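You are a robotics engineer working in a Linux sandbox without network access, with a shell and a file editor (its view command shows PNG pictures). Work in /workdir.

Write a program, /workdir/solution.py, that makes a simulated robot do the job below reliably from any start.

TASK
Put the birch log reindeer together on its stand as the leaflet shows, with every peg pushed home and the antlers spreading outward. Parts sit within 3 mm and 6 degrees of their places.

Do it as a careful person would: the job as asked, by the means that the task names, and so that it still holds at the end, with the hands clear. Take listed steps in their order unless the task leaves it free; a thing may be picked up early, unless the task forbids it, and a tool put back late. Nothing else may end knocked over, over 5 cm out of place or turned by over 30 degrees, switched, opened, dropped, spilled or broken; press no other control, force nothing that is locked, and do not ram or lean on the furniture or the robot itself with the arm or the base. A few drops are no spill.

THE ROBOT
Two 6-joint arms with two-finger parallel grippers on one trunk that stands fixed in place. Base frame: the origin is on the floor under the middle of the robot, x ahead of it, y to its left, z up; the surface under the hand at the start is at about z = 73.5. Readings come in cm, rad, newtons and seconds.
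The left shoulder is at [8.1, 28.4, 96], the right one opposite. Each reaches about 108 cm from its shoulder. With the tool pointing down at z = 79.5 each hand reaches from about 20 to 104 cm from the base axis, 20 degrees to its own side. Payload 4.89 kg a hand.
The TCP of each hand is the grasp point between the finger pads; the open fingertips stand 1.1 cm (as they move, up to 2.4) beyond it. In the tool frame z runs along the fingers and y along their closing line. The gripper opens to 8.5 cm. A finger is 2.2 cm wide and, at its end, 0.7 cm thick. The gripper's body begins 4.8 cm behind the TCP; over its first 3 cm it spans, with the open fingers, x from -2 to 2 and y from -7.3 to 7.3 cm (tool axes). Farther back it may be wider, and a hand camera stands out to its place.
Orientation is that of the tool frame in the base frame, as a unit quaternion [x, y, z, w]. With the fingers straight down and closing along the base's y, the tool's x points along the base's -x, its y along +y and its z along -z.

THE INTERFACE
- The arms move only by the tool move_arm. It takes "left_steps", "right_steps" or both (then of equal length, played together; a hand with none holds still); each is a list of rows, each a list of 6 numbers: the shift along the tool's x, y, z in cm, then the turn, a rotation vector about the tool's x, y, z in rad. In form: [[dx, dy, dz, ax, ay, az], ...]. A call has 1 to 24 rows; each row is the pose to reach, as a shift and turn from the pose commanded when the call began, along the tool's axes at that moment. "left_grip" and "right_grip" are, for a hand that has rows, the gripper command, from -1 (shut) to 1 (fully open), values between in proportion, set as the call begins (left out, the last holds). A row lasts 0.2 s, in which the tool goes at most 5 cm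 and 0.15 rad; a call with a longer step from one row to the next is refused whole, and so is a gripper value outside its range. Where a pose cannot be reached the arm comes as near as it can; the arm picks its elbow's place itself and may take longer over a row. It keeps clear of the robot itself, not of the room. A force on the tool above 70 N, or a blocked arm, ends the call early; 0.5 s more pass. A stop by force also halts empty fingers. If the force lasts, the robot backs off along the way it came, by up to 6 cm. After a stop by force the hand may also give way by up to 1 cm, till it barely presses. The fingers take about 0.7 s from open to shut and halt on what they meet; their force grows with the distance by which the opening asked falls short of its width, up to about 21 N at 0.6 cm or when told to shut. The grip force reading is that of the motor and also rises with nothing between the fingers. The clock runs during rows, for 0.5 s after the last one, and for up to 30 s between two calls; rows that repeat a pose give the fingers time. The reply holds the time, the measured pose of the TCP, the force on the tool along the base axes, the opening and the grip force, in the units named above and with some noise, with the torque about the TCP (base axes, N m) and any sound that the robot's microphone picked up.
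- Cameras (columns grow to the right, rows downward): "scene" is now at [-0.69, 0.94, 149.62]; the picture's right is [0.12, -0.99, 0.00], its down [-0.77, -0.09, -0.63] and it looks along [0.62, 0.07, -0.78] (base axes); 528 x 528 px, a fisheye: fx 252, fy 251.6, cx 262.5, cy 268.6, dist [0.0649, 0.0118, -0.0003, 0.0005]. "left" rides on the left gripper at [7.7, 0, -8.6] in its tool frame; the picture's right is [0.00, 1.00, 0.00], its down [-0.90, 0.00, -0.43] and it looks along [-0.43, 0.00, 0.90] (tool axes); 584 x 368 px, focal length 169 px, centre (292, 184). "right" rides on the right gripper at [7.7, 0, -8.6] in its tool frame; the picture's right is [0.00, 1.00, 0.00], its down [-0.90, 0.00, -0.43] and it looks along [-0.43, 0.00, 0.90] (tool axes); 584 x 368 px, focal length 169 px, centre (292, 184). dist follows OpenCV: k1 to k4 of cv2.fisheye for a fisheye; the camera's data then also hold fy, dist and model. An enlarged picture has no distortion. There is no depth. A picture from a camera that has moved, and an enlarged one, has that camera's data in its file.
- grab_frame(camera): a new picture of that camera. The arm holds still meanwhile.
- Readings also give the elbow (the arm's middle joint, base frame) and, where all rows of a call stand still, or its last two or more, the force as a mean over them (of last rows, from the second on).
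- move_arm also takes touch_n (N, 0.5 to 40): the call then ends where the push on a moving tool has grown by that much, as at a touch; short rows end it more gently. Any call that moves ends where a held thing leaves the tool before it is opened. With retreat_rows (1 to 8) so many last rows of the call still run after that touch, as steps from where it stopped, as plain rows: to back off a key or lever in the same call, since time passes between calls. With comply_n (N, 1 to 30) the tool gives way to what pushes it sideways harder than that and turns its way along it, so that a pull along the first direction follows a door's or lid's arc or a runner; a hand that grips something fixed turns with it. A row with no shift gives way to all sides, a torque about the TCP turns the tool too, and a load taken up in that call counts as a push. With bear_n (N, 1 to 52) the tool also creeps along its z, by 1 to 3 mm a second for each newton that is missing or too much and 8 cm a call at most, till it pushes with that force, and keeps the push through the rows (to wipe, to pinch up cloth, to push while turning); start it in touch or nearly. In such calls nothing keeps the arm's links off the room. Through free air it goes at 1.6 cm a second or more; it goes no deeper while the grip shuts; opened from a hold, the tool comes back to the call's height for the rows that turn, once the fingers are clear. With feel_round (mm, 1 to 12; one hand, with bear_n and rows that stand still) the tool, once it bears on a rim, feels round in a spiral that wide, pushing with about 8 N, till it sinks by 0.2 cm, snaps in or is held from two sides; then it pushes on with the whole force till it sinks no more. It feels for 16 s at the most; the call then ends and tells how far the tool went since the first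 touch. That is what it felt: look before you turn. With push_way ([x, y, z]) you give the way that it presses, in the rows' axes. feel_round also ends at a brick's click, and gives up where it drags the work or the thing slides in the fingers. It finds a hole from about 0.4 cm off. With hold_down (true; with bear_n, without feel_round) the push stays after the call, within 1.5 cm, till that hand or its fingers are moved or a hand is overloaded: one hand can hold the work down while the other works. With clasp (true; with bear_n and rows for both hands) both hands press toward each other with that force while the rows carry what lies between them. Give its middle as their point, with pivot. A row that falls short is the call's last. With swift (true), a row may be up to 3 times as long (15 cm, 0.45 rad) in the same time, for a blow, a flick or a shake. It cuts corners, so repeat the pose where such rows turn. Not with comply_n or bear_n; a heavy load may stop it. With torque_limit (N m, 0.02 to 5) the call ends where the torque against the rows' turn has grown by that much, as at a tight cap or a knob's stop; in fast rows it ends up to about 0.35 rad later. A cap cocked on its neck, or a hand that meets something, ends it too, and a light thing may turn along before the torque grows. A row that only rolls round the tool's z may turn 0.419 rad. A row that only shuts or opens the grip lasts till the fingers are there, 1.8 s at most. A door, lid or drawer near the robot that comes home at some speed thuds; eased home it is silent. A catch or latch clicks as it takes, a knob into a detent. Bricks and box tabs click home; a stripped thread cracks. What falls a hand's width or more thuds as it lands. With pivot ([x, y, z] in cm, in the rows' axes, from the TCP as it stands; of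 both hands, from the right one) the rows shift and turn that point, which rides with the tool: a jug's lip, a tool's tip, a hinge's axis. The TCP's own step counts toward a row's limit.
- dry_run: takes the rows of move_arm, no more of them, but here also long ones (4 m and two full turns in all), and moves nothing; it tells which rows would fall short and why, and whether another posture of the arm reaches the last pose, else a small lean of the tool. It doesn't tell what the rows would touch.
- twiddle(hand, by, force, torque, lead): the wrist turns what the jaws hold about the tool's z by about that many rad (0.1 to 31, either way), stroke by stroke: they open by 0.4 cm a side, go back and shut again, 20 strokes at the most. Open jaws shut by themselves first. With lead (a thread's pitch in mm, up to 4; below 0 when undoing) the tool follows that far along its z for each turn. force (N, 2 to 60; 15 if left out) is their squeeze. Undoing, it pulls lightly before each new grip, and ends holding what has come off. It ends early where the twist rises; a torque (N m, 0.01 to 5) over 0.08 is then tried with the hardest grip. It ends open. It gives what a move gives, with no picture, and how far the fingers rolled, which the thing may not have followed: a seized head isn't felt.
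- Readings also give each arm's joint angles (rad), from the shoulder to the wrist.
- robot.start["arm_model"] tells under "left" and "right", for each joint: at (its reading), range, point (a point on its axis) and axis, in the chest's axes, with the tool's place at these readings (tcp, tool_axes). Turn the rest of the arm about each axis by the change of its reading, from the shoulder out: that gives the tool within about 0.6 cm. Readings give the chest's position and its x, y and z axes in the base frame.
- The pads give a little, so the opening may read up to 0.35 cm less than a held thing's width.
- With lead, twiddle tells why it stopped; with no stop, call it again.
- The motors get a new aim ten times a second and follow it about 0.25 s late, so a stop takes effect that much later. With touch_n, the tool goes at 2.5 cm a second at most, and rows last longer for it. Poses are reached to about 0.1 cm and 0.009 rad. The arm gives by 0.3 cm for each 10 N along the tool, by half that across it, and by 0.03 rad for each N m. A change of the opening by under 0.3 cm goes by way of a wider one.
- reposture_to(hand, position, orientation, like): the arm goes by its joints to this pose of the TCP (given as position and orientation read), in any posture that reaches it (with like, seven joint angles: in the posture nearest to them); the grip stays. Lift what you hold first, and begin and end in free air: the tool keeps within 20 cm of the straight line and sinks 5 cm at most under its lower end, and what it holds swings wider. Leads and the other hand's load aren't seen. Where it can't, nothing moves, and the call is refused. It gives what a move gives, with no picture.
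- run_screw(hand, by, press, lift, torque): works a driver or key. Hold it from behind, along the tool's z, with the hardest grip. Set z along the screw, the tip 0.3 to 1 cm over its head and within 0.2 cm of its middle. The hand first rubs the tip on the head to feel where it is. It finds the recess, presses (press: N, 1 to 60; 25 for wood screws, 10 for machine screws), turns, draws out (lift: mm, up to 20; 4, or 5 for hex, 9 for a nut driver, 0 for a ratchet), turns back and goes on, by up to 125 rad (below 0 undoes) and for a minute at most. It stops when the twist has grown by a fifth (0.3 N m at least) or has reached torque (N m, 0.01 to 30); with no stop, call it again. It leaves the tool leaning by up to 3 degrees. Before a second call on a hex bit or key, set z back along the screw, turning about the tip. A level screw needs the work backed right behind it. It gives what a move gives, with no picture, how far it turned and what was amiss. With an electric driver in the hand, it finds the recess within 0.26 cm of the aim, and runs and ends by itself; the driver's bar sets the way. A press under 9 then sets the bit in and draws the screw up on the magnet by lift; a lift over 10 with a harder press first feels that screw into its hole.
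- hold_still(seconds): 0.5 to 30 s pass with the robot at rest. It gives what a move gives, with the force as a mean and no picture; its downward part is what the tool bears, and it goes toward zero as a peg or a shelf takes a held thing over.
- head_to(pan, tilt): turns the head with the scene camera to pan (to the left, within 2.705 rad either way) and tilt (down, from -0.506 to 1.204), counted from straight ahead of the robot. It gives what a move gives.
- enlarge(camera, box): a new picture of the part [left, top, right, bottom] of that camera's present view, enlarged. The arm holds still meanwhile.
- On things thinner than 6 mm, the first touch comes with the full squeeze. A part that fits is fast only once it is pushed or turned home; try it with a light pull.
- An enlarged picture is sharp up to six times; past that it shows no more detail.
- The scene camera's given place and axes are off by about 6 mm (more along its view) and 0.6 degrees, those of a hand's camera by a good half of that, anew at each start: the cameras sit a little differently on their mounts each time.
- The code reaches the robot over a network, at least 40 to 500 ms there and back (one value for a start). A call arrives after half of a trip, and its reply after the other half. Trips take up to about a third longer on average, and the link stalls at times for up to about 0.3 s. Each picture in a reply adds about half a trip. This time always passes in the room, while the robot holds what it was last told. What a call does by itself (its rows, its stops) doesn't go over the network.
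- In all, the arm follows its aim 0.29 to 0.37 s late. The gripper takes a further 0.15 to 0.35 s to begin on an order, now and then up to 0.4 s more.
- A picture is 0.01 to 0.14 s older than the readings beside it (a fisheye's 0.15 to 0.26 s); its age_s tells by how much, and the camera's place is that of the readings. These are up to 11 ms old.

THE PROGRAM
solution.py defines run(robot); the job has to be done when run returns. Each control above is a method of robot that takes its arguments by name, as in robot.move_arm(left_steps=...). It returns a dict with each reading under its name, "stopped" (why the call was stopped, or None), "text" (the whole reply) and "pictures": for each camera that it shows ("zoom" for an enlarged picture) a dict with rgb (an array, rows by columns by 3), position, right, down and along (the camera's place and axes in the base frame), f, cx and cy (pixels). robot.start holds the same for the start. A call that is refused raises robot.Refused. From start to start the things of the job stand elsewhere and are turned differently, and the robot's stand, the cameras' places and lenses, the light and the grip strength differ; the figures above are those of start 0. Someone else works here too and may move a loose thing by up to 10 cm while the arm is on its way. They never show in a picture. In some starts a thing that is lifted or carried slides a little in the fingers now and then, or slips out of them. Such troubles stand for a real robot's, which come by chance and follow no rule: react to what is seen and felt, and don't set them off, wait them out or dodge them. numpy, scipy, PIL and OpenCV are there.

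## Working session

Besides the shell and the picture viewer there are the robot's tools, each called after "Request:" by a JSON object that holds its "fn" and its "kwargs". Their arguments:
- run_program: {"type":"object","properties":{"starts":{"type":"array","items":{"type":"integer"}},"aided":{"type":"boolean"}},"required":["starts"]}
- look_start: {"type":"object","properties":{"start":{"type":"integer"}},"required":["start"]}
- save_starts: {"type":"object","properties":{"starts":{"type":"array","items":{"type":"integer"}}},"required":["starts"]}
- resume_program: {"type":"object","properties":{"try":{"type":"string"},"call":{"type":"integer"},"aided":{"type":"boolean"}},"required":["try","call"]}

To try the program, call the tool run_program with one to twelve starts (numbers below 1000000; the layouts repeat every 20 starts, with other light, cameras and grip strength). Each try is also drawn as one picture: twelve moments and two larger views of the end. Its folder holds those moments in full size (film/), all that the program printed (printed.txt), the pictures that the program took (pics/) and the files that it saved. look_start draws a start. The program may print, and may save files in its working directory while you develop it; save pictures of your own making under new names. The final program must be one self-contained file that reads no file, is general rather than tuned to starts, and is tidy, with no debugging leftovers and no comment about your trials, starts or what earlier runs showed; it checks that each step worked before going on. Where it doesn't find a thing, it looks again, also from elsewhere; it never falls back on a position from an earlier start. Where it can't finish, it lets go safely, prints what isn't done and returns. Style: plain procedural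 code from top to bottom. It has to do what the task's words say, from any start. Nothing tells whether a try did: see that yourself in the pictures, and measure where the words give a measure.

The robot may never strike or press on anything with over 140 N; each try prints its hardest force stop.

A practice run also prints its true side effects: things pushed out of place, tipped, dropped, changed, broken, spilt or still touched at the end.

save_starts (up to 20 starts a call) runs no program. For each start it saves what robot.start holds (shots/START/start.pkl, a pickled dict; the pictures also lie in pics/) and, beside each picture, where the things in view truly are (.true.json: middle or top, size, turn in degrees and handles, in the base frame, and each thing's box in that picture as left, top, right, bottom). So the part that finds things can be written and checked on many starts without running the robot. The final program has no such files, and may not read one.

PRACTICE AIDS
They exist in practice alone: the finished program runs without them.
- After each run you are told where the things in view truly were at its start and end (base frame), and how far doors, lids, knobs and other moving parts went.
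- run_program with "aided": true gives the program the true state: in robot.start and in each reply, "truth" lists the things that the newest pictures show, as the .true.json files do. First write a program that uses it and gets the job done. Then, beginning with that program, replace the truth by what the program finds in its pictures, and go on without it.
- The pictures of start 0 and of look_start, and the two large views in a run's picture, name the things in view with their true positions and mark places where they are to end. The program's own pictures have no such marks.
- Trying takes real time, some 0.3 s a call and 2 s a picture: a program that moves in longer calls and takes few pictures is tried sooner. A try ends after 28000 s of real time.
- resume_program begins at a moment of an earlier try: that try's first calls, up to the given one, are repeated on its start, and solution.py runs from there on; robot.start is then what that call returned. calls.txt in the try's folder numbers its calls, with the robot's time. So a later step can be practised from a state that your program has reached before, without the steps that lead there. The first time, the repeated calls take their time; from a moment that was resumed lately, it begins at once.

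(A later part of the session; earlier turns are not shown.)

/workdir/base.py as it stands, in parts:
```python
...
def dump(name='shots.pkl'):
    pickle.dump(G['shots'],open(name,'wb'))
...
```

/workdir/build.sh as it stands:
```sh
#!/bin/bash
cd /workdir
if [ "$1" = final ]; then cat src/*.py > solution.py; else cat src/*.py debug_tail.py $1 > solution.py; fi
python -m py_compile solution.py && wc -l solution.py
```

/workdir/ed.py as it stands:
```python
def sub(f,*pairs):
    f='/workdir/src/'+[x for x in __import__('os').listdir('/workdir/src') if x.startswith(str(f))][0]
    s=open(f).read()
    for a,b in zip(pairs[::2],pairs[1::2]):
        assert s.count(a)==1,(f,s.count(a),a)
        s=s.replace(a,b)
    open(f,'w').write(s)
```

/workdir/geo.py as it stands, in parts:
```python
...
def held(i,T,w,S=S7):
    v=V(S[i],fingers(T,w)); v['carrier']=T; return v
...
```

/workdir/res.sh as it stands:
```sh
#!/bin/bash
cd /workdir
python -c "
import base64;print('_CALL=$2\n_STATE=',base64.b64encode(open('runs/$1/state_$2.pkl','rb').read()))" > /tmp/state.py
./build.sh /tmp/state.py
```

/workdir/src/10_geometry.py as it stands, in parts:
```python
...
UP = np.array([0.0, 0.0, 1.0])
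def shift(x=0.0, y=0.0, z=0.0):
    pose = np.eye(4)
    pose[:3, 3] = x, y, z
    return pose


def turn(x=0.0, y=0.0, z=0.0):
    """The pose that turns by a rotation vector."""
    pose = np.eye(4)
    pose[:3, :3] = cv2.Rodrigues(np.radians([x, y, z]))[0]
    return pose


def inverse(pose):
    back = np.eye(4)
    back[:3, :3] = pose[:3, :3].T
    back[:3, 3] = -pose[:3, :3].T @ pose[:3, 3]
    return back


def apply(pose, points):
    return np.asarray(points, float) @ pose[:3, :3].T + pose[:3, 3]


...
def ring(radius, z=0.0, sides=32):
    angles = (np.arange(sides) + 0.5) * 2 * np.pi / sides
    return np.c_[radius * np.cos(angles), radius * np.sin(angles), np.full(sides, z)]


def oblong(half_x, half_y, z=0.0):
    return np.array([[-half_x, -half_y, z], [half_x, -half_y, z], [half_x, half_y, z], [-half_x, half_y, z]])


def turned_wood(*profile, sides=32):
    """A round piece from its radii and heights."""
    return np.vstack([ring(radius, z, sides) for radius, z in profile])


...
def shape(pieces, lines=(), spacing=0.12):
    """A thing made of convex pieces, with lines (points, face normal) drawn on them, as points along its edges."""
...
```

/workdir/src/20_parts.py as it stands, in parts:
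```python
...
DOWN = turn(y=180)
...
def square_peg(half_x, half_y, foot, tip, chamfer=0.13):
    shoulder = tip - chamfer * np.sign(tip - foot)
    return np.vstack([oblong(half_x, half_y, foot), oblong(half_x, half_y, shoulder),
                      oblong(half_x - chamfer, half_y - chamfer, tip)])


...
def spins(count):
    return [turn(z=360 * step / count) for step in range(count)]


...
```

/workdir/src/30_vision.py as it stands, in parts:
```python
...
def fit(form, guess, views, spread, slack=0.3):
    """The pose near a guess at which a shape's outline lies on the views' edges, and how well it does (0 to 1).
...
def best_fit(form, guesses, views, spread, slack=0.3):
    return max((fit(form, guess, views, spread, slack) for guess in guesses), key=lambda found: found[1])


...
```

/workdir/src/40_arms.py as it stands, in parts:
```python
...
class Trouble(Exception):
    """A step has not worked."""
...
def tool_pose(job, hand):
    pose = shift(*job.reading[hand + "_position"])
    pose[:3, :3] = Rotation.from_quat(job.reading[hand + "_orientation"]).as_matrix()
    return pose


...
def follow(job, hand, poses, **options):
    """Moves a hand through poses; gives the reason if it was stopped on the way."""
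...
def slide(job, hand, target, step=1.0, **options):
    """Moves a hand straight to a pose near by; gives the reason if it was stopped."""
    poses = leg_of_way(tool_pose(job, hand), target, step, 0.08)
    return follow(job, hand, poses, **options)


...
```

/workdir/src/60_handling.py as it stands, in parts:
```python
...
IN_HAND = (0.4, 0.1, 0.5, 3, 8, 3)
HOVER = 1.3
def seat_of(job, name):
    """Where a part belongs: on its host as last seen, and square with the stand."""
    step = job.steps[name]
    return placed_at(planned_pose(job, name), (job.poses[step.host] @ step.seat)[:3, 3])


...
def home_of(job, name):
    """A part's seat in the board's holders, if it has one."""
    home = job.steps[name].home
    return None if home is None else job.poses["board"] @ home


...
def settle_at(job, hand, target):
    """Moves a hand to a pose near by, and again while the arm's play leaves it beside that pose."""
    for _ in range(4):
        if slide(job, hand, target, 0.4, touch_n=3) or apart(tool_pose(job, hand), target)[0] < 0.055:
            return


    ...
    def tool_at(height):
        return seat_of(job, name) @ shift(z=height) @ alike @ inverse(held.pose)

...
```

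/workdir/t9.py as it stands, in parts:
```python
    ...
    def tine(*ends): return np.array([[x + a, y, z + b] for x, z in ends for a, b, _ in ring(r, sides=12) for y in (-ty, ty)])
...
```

```bash
cd /workdir && python - <<'E'
from ed import sub
sub(20,
'''    ear = turned_wood((0.18, 0), (0.48, 0.5), (0.1, 1.44), sides=16)
    ears = [apply(shift(2.5, side * 1.65, 2.4)''','''    ear = turned_wood((0.18, 0), (0.49, 0.54), (0.1, 1.42), sides=16)
    ears = [apply(shift(2.5, side * 1.65, 2.39)''',
'oblong(0.37, 0.38, 3.3) + [1.53, side * 0.63, 0]','oblong(0.31, 0.37, 3.3) + [1.61, side * 0.62, 0]',
'(apply(shift(-3.1, 0, 1.41) @ turn(y=90)','(apply(shift(-3.1, 0, 1.46) @ turn(y=90)',
'''ring(0.39, sides=12) for y in (-0.3, 0.3)])''','''ring(0.4, sides=12) for y in (-0.295, 0.295)])''',
'''    fork, crown = (0.375, 1.75), (1.875, 3.5)
    stem = np.vstack([oblong(0.4, 0.3), tine(fork)])
    return shape([square_peg(0.35, 0.3, 0, -0.98), stem, tine(fork, crown), tine((0.68, 2.3), (0.465, 4.65)),
                  tine(crown, (2.575, 6.15)), tine(crown, (3.98, 4.25))], spacing=0.08)''',
'''    fork, crown = (0.375, 1.56), (1.89, 3.31)
    stem = np.vstack([oblong(0.4, 0.295), tine(fork)])
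    return shape([square_peg(0.35, 0.275, 0, -0.95, 0.02), stem, tine(fork, crown), tine((0.65, 2.11), (0.51, 4.46)),
                  tine(crown, (2.605, 5.96)), tine(crown, (3.98, 4.09))], spacing=0.08)''',
'''    ball = turned_wood(*[(0.87 * np.cos(a), 0.87 + 0.87 * np.sin(a)) for a in np.linspace(-1.5, 1.5, 13)], sides=24)
    return shape([ball, turned_wood((0.28, 0.3), (0.28, -1.42), (0.2, -1.52), sides=24)], spacing=0.08)''',
'''    ball = turned_wood(*[(0.86 * np.cos(a), 0.87 + 0.86 * np.sin(a)) for a in np.linspace(-1.5, 1.5, 13)], sides=24)
    peg = turned_wood((0.3, 0.3), (0.3, -1.305), (0.185, -1.46), sides=24)
    return shape([ball, peg], [(ring(0.31, 0.06), -UP)], spacing=0.08)''',
'(shift(1.1, 0, 3.1) @ DOWN, 0.6, 1.3, 0.0), (shift(0.2, 0, 0.9)','(shift(1.1, 0, 2.9) @ DOWN, 0.6, 1.3, 0.0), (shift(0.2, 0, 0.75)',
'(1.3, 0, 2.9), spins(1), 0.98','(1.3, 0, 2.7), spins(1), 0.95',
'spins(24), 1.52','spins(24), 1.46',
'shift(1.53, 0.63, 3.3) @ turn(z=90), shift(30.5, -7, 1.2)','shift(1.61, 0.62, 3.3) @ turn(z=90), shift(30.5, -7, 1.4)',
'shift(1.53, -0.63, 3.3) @ turn(z=-90), shift(25.5, -7, 1.2)','shift(1.61, -0.62, 3.3) @ turn(z=-90), shift(25.5, -7, 1.4)',
'shift(-3.1, 0, 1.41) @ turn(y=-90), shift','shift(-3.1, 0, 1.46) @ turn(y=-90), shift',
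)
E
./lg 015_start5 'mount first' | head -120
```

```text
 532.8 174 #337 mount first antler
 532.8 174 #337 pick first antler
 532.8 174 #337 close_in_on first antler
 538.9 179 #339 look_down_on right
 544.3 186 #343 fit10 antler [9] 0.86 [40.55 -25.5 75.6 -0.05 2.98 -0.04] d [-0.04 0.02 -0. -0.05 2.98 0.]
 550.6 194 #348 fit11 antler [10] 0.81 [40.55 -25.53 75.6 -0.05 2.98 -0.02] d [-0.01 -0.03 -0. 0. 0. 0.02]
 550.6 194 #348 fit12 antler [9, 10] 0.81 [40.6 -25.51 75.46 0.07 3.54 0.24] d [0.04 -0.01 -0.14 0.13 0.56 0.28]
 556.1 200 #351 fit13 antler [11] 0.86 [40.63 -25.51 75.46 0.07 3.54 0.21] d [0.03 -0. -0. -0. 0. -0.03]
 556.1 200 #351 fit14 antler [9, 11] 0.85 [40.59 -25.51 75.46 0.03 3.84 0.2] d [-0. 0. -0. -0.05 0.3 -0.04]
 562.9 214 #354 push_home
 568.4 227 #356 watch left
 574.1 245 #361 fit15 antler [12, 13] 0.70 [47.97 8.25 95.37 0.04 -0.89 -0.32] d [0.07 -0.01 -0.12 0.29 -0.69 0.4]
 574.1 245 #361 fit16 head [12, 13] 0.74 [47.47 9.77 88.91 -0.17 -0.03 -89.96] d [-0.01 -0.01 -0.02 0. -0.14 -0.]
 578.7 256 #365 fit17 antler [14, 15] 0.72 [48.11 8.22 94.53 -0.28 -0.11 -0.07] d [0.04 -0.02 -0.01 0.34 0.29 0.25]
 578.7 257 #365 fit18 head [14, 15] 0.75 [47.49 9.78 88.93 -0.06 0.02 -89.99] d [0.02 0.01 0.02 0.1 -0.04 -0.03]
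 591.3 295 #373 fit19 antler [16, 17] 0.76 [48.2 8.21 92.06 0.52 -0.18 0.74] d [-0.03 0.01 0.03 -0.27 -0.05 -0.33]
 591.3 296 #373 fit20 head [16, 17] 0.74 [47.51 9.81 88.94 -0.38 1.1 -89.02] d [0.02 0.02 0. 0.49 0.89 0.97]
 591.3 296 #373 let_go
 600.0 317 #378 fit21 antler [18, 19] 0.79 [48.17 8.22 92.09 -0.51 4.45 1.06] d [-0.04 0.01 0.03 -1.13 4.6 0.28]
 600.0 317 #378 sits first antler True [-0.05 -0.04 -0.12 -0.76 4.82 1.] plan [0.06 0.03 -0.15 -0.76 4.82 1.]
 600.0 317 #378 mount second antler
 600.0 317 #378 pick second antler
 600.0 317 #378 close_in_on second antler
 605.2 322 #380 look_down_on right
 611.6 331 #384 fit22 antler [20] 0.84 [40.47 -20.49 75.6 3.57 0.11 -179.94] d [-0.12 0.03 -0. 0.07 -2.27 0.07]
 617.2 339 #389 fit23 antler [21] 0.84 [40.47 -20.5 75.6 -3.57 -0.11 179.94] d [-0. -0.01 -0. -0. -0. -0.05]
 617.2 339 #389 fit24 antler [20, 21] 0.84 [40.52 -20.5 75.56 -4.06 -0.08 179.94] d [0.05 -0.01 -0.04 -0.02 -0.31 -0.03]
 622.7 347 #392 fit25 antler [22] 0.88 [40.49 -20.5 75.56 -4.06 -0.08 179.93] d [-0.03 -0.01 -0. 0. -0. -0.01]
 622.7 347 #392 fit26 antler [20, 22] 0.85 [40.55 -20.49 75.53 4.4 0.18 -179.89] d [0.03 0.01 -0.03 0.06 -0.21 0.07]
 629.5 363 #395 push_home
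 635.2 380 #397 watch left
 640.4 397 #402 fit27 antler [23, 24] 0.75 [46.96 8.11 95.16 -1.4 0.99 179.29] d [-0.02 -0.14 -0.06 0.72 -0.32 0.58]
 640.4 398 #402 fit28 head [23, 24] 0.80 [47.48 9.78 88.93 -0.17 -0.03 -89.1] d [-0.03 -0.03 -0.01 -0.58 -0.86 -0.08]
 648.9 422 #407 fit29 antler [25, 26] 0.76 [46.89 8.26 93.07 0.27 0.8 -179.59] d [0.01 0.02 0.01 -0.17 0.3 -0.1]
 648.9 423 #407 fit30 head [25, 26] 0.79 [47.52 9.79 88.93 -0.04 -0.02 -89.09] d [0.03 0.02 0. 0.09 -0.07 0.01]
 654.4 437 #411 fit31 antler [27, 28] 0.75 [46.87 8.21 94.49 0.17 0.26 -179.97] d [0.01 -0.05 -0. 0.35 0.04 0.37]
 654.4 437 #411 fit32 head [27, 28] 0.81 [47.5 9.79 88.93 -0.17 -0.04 -89.16] d [-0.02 -0.01 -0. -0.09 0.06 -0.07]
 662.5 457 #416 fit33 antler [29, 30] 0.78 [46.94 8.33 93.08 -0.68 -0.79 179.73] d [-0.01 0.04 -0.03 -0.3 -0.08 -0.19]
 662.5 458 #416 fit34 head [29, 30] 0.79 [47.51 9.79 88.92 -0.1 -0.12 -89.14] d [0.01 0.01 -0.01 -0.01 -0.09 0.02]
 668.1 473 #420 fit35 antler [31, 32] 0.76 [46.91 8.17 94.43 -0.55 -0.23 179.33] d [0.01 -0.06 0.02 0.38 0.08 0.37]
 668.1 474 #420 fit36 head [31, 32] 0.80 [47.51 9.79 88.92 -0.17 -0.06 -89.23] d [-0.01 -0. -0. -0. 0.08 -0.09]
 679.2 499 #428 fit37 antler [33, 34] 0.77 [46.9 8.3 93.07 1.04 0.93 -179.08] d [-0.02 0.07 0.03 -0.33 -0.07 -0.6]
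 679.2 500 #428 fit38 head [33, 34] 0.80 [47.53 9.8 88.93 -0.06 0.04 -89.17] d [0.02 0.01 0.01 0.14 -0. 0.06]
 684.7 513 #432 fit39 antler [35, 36] 0.76 [46.88 8.25 94.49 0.7 0.23 -179.65] d [0.04 -0.07 -0.02 0.42 0.21 0.56]
 684.7 513 #432 fit40 head [35, 36] 0.79 [47.52 9.8 88.93 -0.18 -0.01 -89.26] d [-0.01 -0. 0. -0.12 0.04 -0.09]
 696.3 540 #440 fit41 antler [37, 38] 0.76 [47.01 8.35 93.09 1.27 0.8 -179.35] d [-0.04 0.04 -0.01 -0.26 -0.11 -0.31]
 696.3 540 #440 fit42 head [37, 38] 0.80 [47.53 9.82 88.92 -0.03 -0.02 -89.26] d [0.01 0.01 -0.01 0.09 -0.1 0.]
 701.9 554 #444 fit43 antler [39, 40] 0.76 [46.96 8.27 94.41 -0.51 -0.67 179.93] d [0.02 -0.02 0.03 0.12 -0. 0.22]
 701.9 555 #444 fit44 head [39, 40] 0.80 [47.53 9.8 88.93 -0.16 -0.01 -89.23] d [-0. -0.02 0.01 -0.08 0.09 0.02]
 710.2 575 #449 fit45 antler [41, 42] 0.78 [46.99 8.25 93.05 1.23 1.16 -179.19] d [-0.01 0.05 -0.01 -0.34 0.05 -0.39]
 710.2 576 #449 fit46 head [41, 42] 0.80 [47.54 9.8 88.92 -0. -0.06 -89.22] d [0.01 -0. -0.01 0.07 -0.13 0.02]
 715.7 592 #453 fit47 antler [43, 44] 0.76 [46.9 8.19 94.51 1.3 0.59 -179.73] d [-0.01 -0.06 -0.01 0.39 -0.06 0.55]
 715.7 593 #453 fit48 head [43, 44] 0.79 [47.52 9.79 88.9 -0.17 -0.11 -89.3] d [-0.01 -0. -0.01 -0.14 0.07 -0.08]
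 725.0 619 #459 fit49 antler [45, 46] 0.76 [46.95 8.38 93.08 1.18 1.36 -179.67] d [-0.01 0.07 -0.01 -0.4 -0.18 -0.58]
 725.0 620 #459 fit50 head [45, 46] 0.80 [47.54 9.82 88.93 0.01 -0.05 -89.28] d [0.02 0.03 0.02 0.15 -0.07 0.01]
 729.2 629 #460 !! push_home the second antler does not go in
 729.2 629 #460 end
```

```bash
cd /workdir && ./lg 015_start5 'mount second' all | grep move | sed -n 14,48p; cat exp.py | head -60
```

```text
 658.6 442 #412 move right 5 {'touch_n': 3} [45.72 8.31 97.76 1.15 -0.23 0.34] F [-0.5, 0.4, 0.2] w 0.63 
 661.2 448 #413 move right 15 {'touch_n': 7.0} [45.74 8.34 97.41 1.15 -0.34 0.46] F [-0.7, 0.2, 1.2] w 0.63 STOP stopped in row 9 (right hand): the force on the tool changed by as much as was asked; t
 666.8 467 #417 move right 5 {} [45.73 8.22 98.81 1.15 0.11 0.34] F [-0.4, 0.9, -0.3] w 0.63 
 672.1 478 #421 move right 4 {'touch_n': 3} [45.75 8.36 97.82 1.26 0.11 1.37] F [0.5, -0.5, 0.1] w 0.63 
 673.2 480 #422 move right 1 {'touch_n': 3} [45.63 8.23 97.75 1.26 -0.46 0.92] F [-0.8, 1.0, 0.4] w 0.63 
 674.4 482 #423 move right 1 {'touch_n': 3} [45.76 8.34 97.85 1.15 0.11 0.8] F [0.7, -0.3, -0.1] w 0.63 
 675.5 484 #424 move right 1 {'touch_n': 3} [45.65 8.25 97.73 1.15 0.11 1.37] F [0.1, 0.7, -1.1] w 0.63 
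 677.9 490 #425 move right 15 {'touch_n': 7.0} [45.68 8.26 97.46 1.26 -0.23 1.26] F [0.4, 0.8, 1.6] w 0.63 STOP stopped in row 8 (right hand): the force on the tool changed by as much as was asked; th
 683.4 507 #429 move right 5 {} [45.69 8.28 98.88 1.26 -0.23 1.26] F [-0.2, -0.1, 0.0] w 0.63 
 688.9 518 #433 move right 5 {'touch_n': 3} [45.72 8.28 97.84 1.26 0.34 0.8] F [-1.0, -0.1, 0.1] w 0.63 
 690.0 519 #434 move right 1 {'touch_n': 3} [45.72 8.27 97.74 1.26 -0.23 0.8] F [0.6, -0.2, -0.3] w 0.63 
 691.1 521 #435 move right 1 {'touch_n': 3} [45.74 8.38 97.8 1.26 -0.23 1.26] F [0.6, -0.9, -0.6] w 0.63 
 692.2 523 #436 move right 1 {'touch_n': 3} [45.75 8.28 97.83 1.26 -0.23 1.26] F [0.6, 0.1, -0.7] w 0.63 
 695.0 530 #437 move right 15 {'touch_n': 7.0} [45.79 8.33 97.44 1.37 -0.34 1.26] F [-1.2, -0.6, 1.1] w 0.63 STOP stopped in row 10 (right hand): the force on the tool changed by as much as was asked;
 700.6 548 #441 move right 5 {} [45.78 8.28 98.8 1.38 0.11 0.8] F [1.1, 0.5, 0.8] w 0.63 
 706.1 559 #445 move right 4 {'touch_n': 3} [45.71 8.31 97.81 1.37 -0.34 1.37] F [0.5, 0.1, -0.7] w 0.63 
 708.9 566 #446 move right 15 {'touch_n': 7.0} [45.75 8.32 97.4 1.37 -0.46 1.37] F [-0.3, -0.1, 1.9] w 0.63 STOP stopped in row 10 (right hand): the force on the tool changed by as much as was asked; 
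 714.4 585 #450 move right 5 {} [45.67 8.21 98.89 1.37 -0.34 1.37] F [-0.3, -0.3, 0.8] w 0.63 
 719.9 598 #454 move right 5 {'touch_n': 3} [45.8 8.33 97.75 0.92 0.11 0.8] F [0.1, -0.5, -0.2] w 0.63 
 721.0 600 #455 move right 1 {'touch_n': 3} [45.7 8.31 97.75 1.38 0.11 0.8] F [-0.5, 0.0, 0.2] w 0.63 
 723.7 608 #456 move right 15 {'touch_n': 7.0} [45.73 8.34 97.44 1.49 -0.23 0.8] F [0.5, -0.1, 0.0] w 0.63 STOP stopped in row 9 (right hand): the force on the tool changed by as much as was asked; th
 729.2 629 #460 move right 5 {} [45.74 8.25 98.86 1.49 -0.23 0.8] F [-0.3, 0.2, -0.7] w 0.63 
def run(robot):
    init(robot)
    rel('left',[[0,0,-3,0,0,0],[0,0,-6,0,0,0]]);
    rel('right',[[0,0,-3,0,0,0],[0,0,-6,0,0,0]]);
    goto('left',[45,52,108],DOWN); goto('right',[45,-54,108],DOWN)
    for pan,box in((0,(154,154,374,374)),(.45,(194,194,334,334)),(-.45,(194,194,334,334))):
        r=call('head_to',pan=pan,tilt=1.03); print(r['t'],r['pictures'].keys()); 
        if pan==0: G['shots'].append(dict(call('grab_frame',camera='scene')['pictures']['scene']))
        G['shots'].append(dict(call('enlarge',camera='scene',box=list(box))['pictures']['zoom']))
    dump()
```

```bash
cd /workdir && cat > solution.py <<'E'
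import numpy as np
def run(robot):
    np.set_printoptions(precision=2, suppress=True, linewidth=200)
    r=robot.move_arm(right_steps=[[0,2*i,1*i,0,0,0] for i in range(1,8)])
    r=robot.hold_still(seconds=1); p0=np.array(r['right_position']); cmd=np.zeros(3)
    def mv(d,n=1,**k):
        nonlocal cmd
        d=np.array(d,float); cmd=cmd+d
        r=robot.move_arm(right_steps=[[-d[0]*i/n,d[1]*i/n,-d[2]*i/n,0,0,0] for i in range(1,n+1)],**k)
        return np.round((np.array(r['right_position'])-p0-cmd)*100).astype(int)
    def hs():
        r=robot.hold_still(seconds=.5)
        return np.round((np.array(r['right_position'])-p0-cmd)*100).astype(int)
    print('zero',*[mv([0,0,0]) for i in range(8)])
    print('hold',*[hs() for i in range(4)])
    print('x.03',*[mv([.03,0,0]) for i in range(8)])
    print('-x.03',*[mv([-.03,0,0]) for i in range(8)])
    print('z.5',*[mv([0,0,.5*(-1)**i],3) for i in range(12)])
    print('z.5 touch',*[mv([0,0,.5*(-1)**i],5,touch_n=5) for i in range(12)])
    print('z-.1',*[mv([0,0,-.1],1) for i in range(10)])
    print('z.5+hold',*[(mv([0,0,.5*(-1)**i],3),hs()) for i in range(4)])
E
```

```text
(no output)
```

Request:
{"fn": "run_program", "kwargs": {"starts": [0], "aided": true}}

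```text
start 0: the program ran to its end; ended at 86 s after 72 calls; force stops 0; side effects: none; picture: runs/017_start0/film.png
truly, at the start (base frame, cm): birch leg middle [49.6, -7.5, 79.0], turned -90.0 degrees; birch leg middle [49.6, -12.5, 79.0], turned -90.0 degrees; birch leg middle [49.6, -17.5, 79.0], turned -90.0 degrees; birch leg middle [49.6, -22.5, 79.0], turned -90.0 degrees; birch log body middle [55.6, 41.9, 77.4], turned 66.0 degrees; reindeer neck middle [30.6, -27.6, 76.6], turned 95.0 degrees; birch log head middle [46.3, 27.2, 76.0], turned 121.0 degrees; antler middle [33.4, -15.5, 78.3], turned 90.0 degrees; antler middle [37.7, -20.5, 78.3], turned -90.0 degrees; reindeer nose middle [35.5, 41.2, 76.7], turned 90.0 degrees; leaflet middle [67.9, 10.0, 87.7], turned -90.0 degrees; oval log stand middle [42.5, 10.0, 75.4], turned -90.0 degrees; reindeer project board middle [49.3, 10.0, 75.6], turned -90.0 degrees
truly, at the end (base frame, cm): birch leg middle [49.6, -7.5, 79.0], turned -90.0 degrees; birch leg middle [49.6, -12.5, 79.0], turned -90.0 degrees; birch leg middle [49.6, -17.5, 79.0], turned -90.0 degrees; birch leg middle [49.6, -22.5, 79.0], turned -90.0 degrees; birch log body middle [55.6, 41.9, 77.4], turned 66.0 degrees; reindeer neck middle [30.6, -27.6, 76.6], turned 95.0 degrees; birch log head middle [46.3, 27.2, 76.0], turned 121.0 degrees; antler middle [33.4, -15.5, 78.3], turned 90.0 degrees; antler middle [37.7, -20.5, 78.3], turned -90.0 degrees; reindeer nose middle [35.5, 41.2, 76.7], turned 90.0 degrees; leaflet middle [67.9, 10.0, 87.7], turned -90.0 degrees; reindeer project board middle [49.3, 10.0, 75.6], turned -90.0 degrees; oval log stand middle [42.5, 10.0, 75.4], turned -90.0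 degrees
zero [0 0 0] [0 0 0] [0 0 0] [0 0 0] [ 0  0 -1] [ 0  0 -1] [ 0  0 -1] [0 0 0]
hold [ 0  0 -1] [0 0 0] [0 0 0] [ 0  0 -1]
x.03 [-3  0  0] [ 3  1 -1] [ 0  1 -1] [-3  1 -1] [-6  1 -1] [-9  1 -1] [-1 -8  2] [-5 -8  2]
-x.03 [-2 -8  2] [ 2 -8  2] [ 4 -8  2] [ -1 -11   0] [  3 -11   0] [-4 -1  2] [ 1 -2  2] [ 4 -2  2]
z.5 [-7 -5 -3] [ 0 -4 -2] [-1 -5 -4] [ 4 -5  3] [-1 -6 -7] [ 1 -4  4] [-1 -5  1] [ 1 -4 -1] [-1 -4 -2] [ 0 -4 -1] [-1 -5 -5] [ 1 -3  0]
z.5 touch [-1 -3 -4] [ 2 -3  0] [ 1 -6  0] [ 3 -3  1] [-2 -3 -4] [ 0 -5  0] [ 0 -3  1] [ 1 -3 -5] [-3 -4 -3] [ 1 -4  0] [-2 -4 -2] [-1 -2  0]
z-.1 [ 2 -2 -3] [-1 -3 -2] [ 1 -2 -1] [ 0 -3 -4] [  2 -13  -3] [ 1 -3 -3] [  1 -12  -3] [  0 -10   0] [-2  1 -1] [ 0 -9  1]
z.5+hold (array([-1, -9,  3]), array([-1, -9,  1])) (array([-2, -8,  1]), array([-2, -8,  2])) (array([-2, -8, -7]), array([-2, -8, -7])) (array([ -3, -10,  -4]), array([ -3, -10,  -4]))
```

```bash
cd /workdir && cat > solution.py <<'E'
import numpy as np,pickle
def run(robot):
    rng=np.random.default_rng(0); D=[]
    r=robot.move_arm(right_steps=[[0,2*i,1*i,0,0,0] for i in range(1,8)])
    cmd=np.zeros(3)
    def mv(tag,d,n=1,**k):
        nonlocal cmd
        d=np.array(d,float); cmd=cmd+d
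        r=robot.move_arm(right_steps=[[-d[0]*i/n,d[1]*i/n,-d[2]*i/n,0,0,0] for i in range(1,n+1)],**k)
        r=robot.hold_still(seconds=.5)
        D.append((tag,cmd.copy(),r['right_position'],r['right_orientation'],r['right_joint angles']))
    for i in range(30): mv('x',[.03*(1 if i<15 else -1),0,0])
    for i in range(30): mv('y',[0,.03*(1 if i<15 else -1),0])
    for s in (3,1,.3):
        for i in range(10):
            d=rng.normal(size=3); d*=s/np.linalg.norm(d)
            mv('out%g'%s,d); mv('back%g'%s,-d)
    pickle.dump((D,robot.start['arm_model']),open('d.pkl','wb'))
E
```

```text
(no output)
```

Request:
{"fn": "run_program", "kwargs": {"starts": [0], "aided": true}}

```text
start 0: the program ran to its end; ended at 245 s after 241 calls; force stops 0; side effects: none; picture: runs/018_start0/film.png
truly, at the start (base frame, cm): birch leg middle [49.6, -7.5, 79.0], turned -90.0 degrees; birch leg middle [49.6, -12.5, 79.0], turned -90.0 degrees; birch leg middle [49.6, -17.5, 79.0], turned -90.0 degrees; birch leg middle [49.6, -22.5, 79.0], turned -90.0 degrees; birch log body middle [55.6, 41.9, 77.4], turned 66.0 degrees; reindeer neck middle [30.6, -27.6, 76.6], turned 95.0 degrees; birch log head middle [46.3, 27.2, 76.0], turned 121.0 degrees; antler middle [33.4, -15.5, 78.3], turned 90.0 degrees; antler middle [37.7, -20.5, 78.3], turned -90.0 degrees; reindeer nose middle [35.5, 41.2, 76.7], turned 90.0 degrees; leaflet middle [67.9, 10.0, 87.7], turned -90.0 degrees; oval log stand middle [42.5, 10.0, 75.4], turned -90.0 degrees; reindeer project board middle [49.3, 10.0, 75.6], turned -90.0 degrees
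truly, at the end (base frame, cm): birch leg middle [49.6, -7.5, 79.0], turned -90.0 degrees; birch leg middle [49.6, -12.5, 79.0], turned -90.0 degrees; birch leg middle [49.6, -17.5, 79.0], turned -90.0 degrees; birch leg middle [49.6, -22.5, 79.0], turned -90.0 degrees; birch log body middle [55.6, 41.9, 77.4], turned 66.0 degrees; reindeer neck middle [30.6, -27.6, 76.6], turned 95.0 degrees; birch log head middle [46.3, 27.2, 76.0], turned 121.0 degrees; antler middle [33.4, -15.5, 78.3], turned 90.0 degrees; antler middle [37.7, -20.5, 78.3], turned -90.0 degrees; reindeer nose middle [35.5, 41.2, 76.7], turned 90.0 degrees; leaflet middle [67.9, 10.0, 87.7], turned -90.0 degrees; reindeer project board middle [49.3, 10.0, 75.6], turned -90.0 degrees; oval log stand middle [42.5, 10.0, 75.4], turned -90.0 degrees
```

```bash
cd /workdir && python - <<'E'
import pickle,numpy as np
np.set_printoptions(precision=2, suppress=True, linewidth=200)
D,M=pickle.load(open('runs/018_start0/d.pkl','rb'))
print(np.array(M['right']['axis']))
p0=np.mean([np.array(d[2])-d[1] for d in D],axis=0)
j0=np.array(D[0][4])
for t,c,p,q,j in D:
    if t.startswith('out'): continue
    print(t,np.round(c*100).astype(int),np.round((p-p0-c)*100).astype(int),np.round((np.array(j)-j0)*1000).astype(int))
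E
```

```text
[[ 0.    0.    1.  ]
 [-0.23  0.97  0.  ]
 [ 0.    0.    0.  ]
 [-0.23  0.97  0.  ]
 [ 0.23 -0.97  0.  ]
 [-0.97 -0.23  0.  ]
 [ 0.    0.   -1.  ]]
x [3 0 0] [-3  5  1] [0 0 0 0 0 0 0]
x [6 0 0] [-6  5  1] [0 0 0 0 0 0 0]
x [9 0 0] [ 3 -3  4] [-2  2  0  0  0  0 -2]
x [12  0  0] [ 0 -3  4] [-2  2  0  0  0  0 -2]
x [15  0  0] [-3 -3  4] [-2  2  0  0  0  0 -2]
x [18  0  0] [1 6 3] [ 0  4  0 -6  0  0  0]
x [21  0  0] [-2  6  3] [ 0  4  0 -6  0  0  0]
x [24  0  0] [-5  6  3] [ 0  4  0 -6  0  0  0]
x [27  0  0] [ 2 -1 -5] [-2  5  0 -4  2  0 -2]
x [30  0  0] [-4  1  5] [-2  5  0 -6 -2  0 -2]
x [33  0  0] [-7  1  5] [-2  5  0 -6 -2  0 -2]
x [36  0  0] [ 0  0 -3] [-2  7  0 -7  0  0 -2]
x [39  0  0] [-3  0 -3] [-2  7  0 -7  0  0 -2]
x [42  0  0] [-6  0 -3] [-2  7  0 -7  0  0 -2]
x [45  0  0] [ 0  2 -2] [-3  9  0 -9  0  0 -3]
x [42  0  0] [ 3  2 -2] [-3  9  0 -9  0  0 -3]
x [39  0  0] [ 6  2 -2] [-3  9  0 -9  0  0 -3]
x [36  0  0] [-1  0 -1] [-2  7  0 -7  0  0 -2]
x [33  0  0] [ 2  0 -1] [-2  7  0 -7  0  0 -2]
x [30  0  0] [-6 -1 -2] [-2  5  0 -4  0  0 -2]
x [27  0  0] [-3 -1 -2] [-2  5  0 -4  0  0 -2]
x [24  0  0] [ 0 -1 -2] [-2  5  0 -4  0  0 -2]
x [21  0  0] [ 3 -1 -2] [-2  5  0 -4  0  0 -2]
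x [18  0  0] [-1 -1 -1] [-2  4  0 -2  2  0 -2]
x [15  0  0] [ 3 -1  0] [-2  4  0 -2  2  0 -2]
x [12  0  0] [ 5 -1  0] [-2  4  0 -2  2  0 -2]
x [9 0 0] [-2 -4 -1] [0 0 0 1 2 0 0]
x [6 0 0] [ 1 -4 -1] [0 0 0 1 2 0 0]
x [3 0 0] [ 4 -4 -1] [0 0 0 1 2 0 0]
x [0 0 0] [ 7 -4 -1] [0 0 0 1 2 0 0]
y [0 3 0] [ 7 -7 -1] [0 0 0 1 2 0 0]
y [0 6 0] [ 5  2 -1] [2 2 0 0 2 0 2]
y [0 9 0] [ 5 -1 -1] [2 2 0 0 2 0 2]
y [ 0 12  0] [ 5 -4 -1] [2 2 0 0 2 0 2]
y [ 0 15  0] [-6  2  1] [3 2 0 0 2 0 3]
y [ 0 18  0] [-6 -1  1] [3 2 0 0 2 0 3]
y [ 0 21  0] [-6 -4  1] [3 2 0 0 2 0 3]
y [ 0 24  0] [ 0  1 -1] [ 3  4  0 -4  0  0  3]
y [ 0 27  0] [ 0 -2 -1] [ 3  4  0 -4  0  0  3]
y [ 0 30  0] [ 0 -5 -2] [ 3  4  0 -4  0  0  3]
y [ 0 33  0] [0 2 0] [ 5  5  0 -6  0  0  5]
y [ 0 36  0] [ 0 -1  0] [ 5  5  0 -6  0  0  5]
y [ 0 39  0] [ 0 -4  0] [ 5  5  0 -6  0  0  5]
y [ 0 42  0] [-1  2  1] [ 7  5  0 -7  0  0  7]
y [ 0 45  0] [-1 -1  1] [ 7  7  0 -7  0  0  7]
y [ 0 42  0] [-1  2  1] [ 7  7  0 -7  0  0  7]
y [ 0 39  0] [-1  5  1] [ 7  7  0 -7  0  0  7]
y [ 0 36  0] [-2 -2  1] [ 5  5  0 -6  0  0  5]
y [ 0 33  0] [-2  2  1] [ 5  5  0 -6  0  0  5]
y [ 0 30  0] [ 1 -6  2] [ 3  4  0 -4  0  0  3]
y [ 0 27  0] [ 1 -3  2] [ 3  4  0 -4  0  0  3]
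y [ 0 24  0] [1 0 2] [ 3  4  0 -4  0  0  3]
y [ 0 21  0] [ 1 -4  4] [ 2  2  0 -2  0  0  2]
y [ 0 18  0] [ 1 -1  4] [ 2  2  0 -2  0  0  2]
y [ 0 15  0] [1 2 4] [ 2  2  0 -2  0  0  2]
y [ 0 12  0] [1 5 4] [ 2  2  0 -2  0  0  2]
y [0 9 0] [1 8 4] [ 2  2  0 -2  0  0  2]
y [0 6 0] [ 2  0 -1] [0 2 0 0 2 0 0]
y [0 3 0] [ 2  3 -1] [0 2 0 0 2 0 0]
y [0 0 0] [ 2  6 -1] [0 2 0 0 2 0 0]
back3 [0 0 0] [-6 -6 -2] [ 0 -2  0  5  2  0  0]
back3 [0 0 0] [-3  4 -7] [0 0 0 1 3 0 0]
back3 [0 0 0] [-5 -6 -3] [ 0 -2  0  5  3  0  0]
back3 [0 0 0] [  2  -6 -10] [0 0 0 3 3 0 0]
back3 [0 0 0] [ -3 -12  -1] [-2 -2  0  5  3  0 -2]
back3 [0 0 0] [  5  -1 -13] [0 2 0 3 5 0 0]
back3 [0 0 0] [ 3  6 -4] [0 2 0 0 2 0 0]
back3 [0 0 0] [6 0 1] [0 2 0 0 2 0 0]
back3 [0 0 0] [ 2  0 10] [0 0 0 0 0 0 0]
back3 [0 0 0] [  2 -14   8] [-2 -2  0  1  0  0 -2]
back1 [0 0 0] [ 1 -2  2] [0 0 0 1 2 0 0]
back1 [0 0 0] [-2  4 -1] [0 0 0 1 2 0 0]
back1 [0 0 0] [-1 -5  8] [ 0 -2  0  1  0  0  0]
back1 [0 0 0] [ 3 -3  3] [0 0 0 1 0 0 0]
back1 [0 0 0] [ 5 -3 -2] [0 0 0 1 2 0 0]
back1 [0 0 0] [-3 -1 -4] [0 0 0 1 2 0 0]
back1 [0 0 0] [ 1  4 -4] [0 0 0 1 2 0 2]
back1 [0 0 0] [-1  2 -4] [0 0 0 1 2 0 0]
back1 [0 0 0] [-1  2 -1] [0 0 0 1 2 0 0]
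back1 [0 0 0] [ 1  2 -2] [0 0 0 1 2 0 0]
back0.3 [0 0 0] [ 0  2 -4] [0 0 0 1 2 0 0]
back0.3 [0 0 0] [ 1  1 -2] [0 0 0 1 2 0 0]
back0.3 [0 0 0] [1 3 2] [0 0 0 1 2 0 0]
back0.3 [0 0 0] [-5  3  0] [2 0 0 1 2 0 2]
back0.3 [0 0 0] [-2  1  1] [0 0 0 1 2 0 2]
back0.3 [0 0 0] [-3  2  5] [2 0 0 0 0 0 2]
back0.3 [0 0 0] [-1 -2  6] [0 0 0 1 0 0 0]
back0.3 [0 0 0] [0 3 4] [0 0 0 0 0 0 0]
back0.3 [0 0 0] [0 3 6] [0 0 0 0 0 0 0]
back0.3 [0 0 0] [-1 -4 -2] [0 0 0 1 2 0 0]
```

```bash
cd /workdir && python - <<'E'
from ed import sub
sub(60,
'''IN_HAND = (0.4, 0.1, 0.5, 3, 8, 3)
''','''IN_HAND = (0.4, 0.1, 0.5, 3, 8, 3)
FLAT_IN_HAND = (0.4, 0, 0.5, 0, 8, 0)
''',
'''pose=inverse(tool) @ job.poses.pop(name))
''','''pose=inverse(grasp))
    del job.poses[name]
''',
'''    pose, score = fit(form, held.pose, carried, IN_HAND)
''','''    spread = FLAT_IN_HAND if held.width < 1 else IN_HAND
    pose, score = fit(form, held.pose, carried, spread)
''',
'best_fit(form, slips, carried, IN_HAND, 0.4)','best_fit(form, slips, carried, spread, 0.4)',
'''    def look():
        """Measures part and host; gives how far the part is from home."""
''','''    def height():
        return (inverse(seat_of(job, name)) @ tool_pose(job, hand) @ held.pose @ inverse(alike))[2, 3]

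    def push_to(end, force):
        start, way = tool_pose(job, hand), np.arange(0.1, max(height() - end, 0.1) + 0.05, 0.1)
        follow(job, hand, [shift(*-outward * part) @ start for part in way], touch_n=force)

    def look():
''',
'''            raise Trouble(f"the {host} is not where it was")
        return (inverse(seat_of(job, name)) @ tool_pose(job, hand) @ held.pose @ inverse(alike))[2, 3]
''','''            raise Trouble(f"the {host} is not where it was")
''',
'''    def tool_at(height):
        return seat_of(job, name) @ shift(z=height) @ alike @ inverse(held.pose)
''','''    def tool_at(height, beside=(0, 0)):
        return seat_of(job, name) @ shift(*beside, height) @ alike @ inverse(held.pose)
''',
'''    # A push from above is borne by the stand; one from the side would tip the reindeer, so it goes in short stages.
    force, stages = (7.0, [-0.3]) if outward[2] > 0.5 else (2.0, [peg - 0.4, 0.5, -0.1])
''','',
'''        settle_at(job, hand, tool_at(peg + 0.2))
        height = peg + 0.2
        for stage in stages:
            start = tool_pose(job, hand)
            follow(job, hand, [shift(*-outward * way) @ start for way in np.arange(0.1, height - stage + 0.05, 0.1)],
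                   touch_n=force)
            height = look()
            if height > max(stage, 0) + 0.15:
                break
        if height < 0.12:
            return
        slide(job, hand, shift(*outward * (peg + HOVER - height)) @ tool_pose(job, hand), 0.5)
''','''        if outward[2] > 0.5:
            for beside in [(0, 0), (0, 0), *ring(0.07, sides=4)[:, :2]]:
                settle_at(job, hand, tool_at(peg + 0.25, beside))
                push_to(-0.3, 6.0)
                if height() < peg - 0.3:
                    break
            look()
        else:
            # A push from the side would tip the reindeer long before it is felt, so it goes by sight, in stages.
            settle_at(job, hand, tool_at(peg + 0.2))
            for stage in (peg - 0.4, 0.5, -0.1):
                push_to(stage, 2.0)
                look()
                if height() > max(stage, 0) + 0.15:
                    break
        if height() < 0.12:
            return
        slide(job, hand, shift(*outward * (peg + HOVER - height())) @ tool_pose(job, hand), 0.5)
''')
E
./res.sh 015_start5 337
cat >> solution.py <<'E'
_as=assemble
def assemble(job):
    for n in ("first antler","second antler"): job.poses[n]=home_of(job,n)
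    _as(job)
E
```

```text
1516 solution.py
```

Request:
{"fn": "resume_program", "kwargs": {"try": "015_start5", "call": 337, "aided": true}}

```text
start 5: the program ran to its end; ended at 834 s after 189 calls; force stops 0; side effects: deer nose is still touched; picture: runs/019_start5/film.png
truly, at the start (base frame, cm): birch leg middle [54.5, -12.5, 79.0], turned -90.0 degrees; birch leg middle [54.5, -17.5, 79.0], turned -90.0 degrees; birch leg middle [54.5, -22.5, 79.0], turned -90.0 degrees; birch leg middle [54.5, -27.5, 79.0], turned -90.0 degrees; birch log body middle [52.0, 24.9, 77.4], turned -14.0 degrees; reindeer neck middle [43.9, -8.3, 76.6], turned 91.0 degrees; birch log head middle [35.8, -6.2, 76.0], turned 28.0 degrees; antler middle [38.4, -20.5, 78.3], turned 90.0 degrees; antler middle [42.7, -25.5, 78.3], turned -90.0 degrees; reindeer nose middle [40.6, 36.2, 76.7], turned 90.0 degrees; leaflet middle [72.9, 5.0, 87.7], turned -90.0 degrees; oval log stand middle [47.6, 5.0, 75.4], turned -90.0 degrees; reindeer project board middle [54.3, 5.0, 75.6], turned -90.0 degrees; big lime striped ribbon spool middle [84.8, -54.0, 76.8], turned -90.0 degrees
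truly, at the end (base frame, cm): birch leg middle [48.7, 9.0, 79.4], turned -91.0 degrees; birch leg middle [48.7, 1.0, 79.4], turned -92.0 degrees; birch leg middle [46.4, 9.0, 79.4], turned -89.0 degrees; birch leg middle [46.4, 1.0, 79.4], turned -91.0 degrees; birch log body middle [47.5, 4.6, 85.4], turned -90.0 degrees; reindeer neck middle [47.5, 9.2, 87.8], turned 91.0 degrees; birch log head middle [47.5, 9.7, 90.6], turned -89.0 degrees; antler middle [44.7, 8.1, 94.8], turned 91.0 degrees; antler middle [50.4, 8.1, 94.8], turned -89.0 degrees; reindeer nose middle [47.5, 15.3, 90.4], turned -13.0 degrees; oval log stand middle [47.6, 5.0, 75.4], turned -90.0 degrees; reindeer project board middle [54.3, 5.0, 75.6], turned -90.0 degrees; leaflet middle [72.9, 5.0, 87.7], turned -90.0 degrees
Trying again: the nose does not go in.
Stopping: the nose does not go in.
Not done: nose.
```

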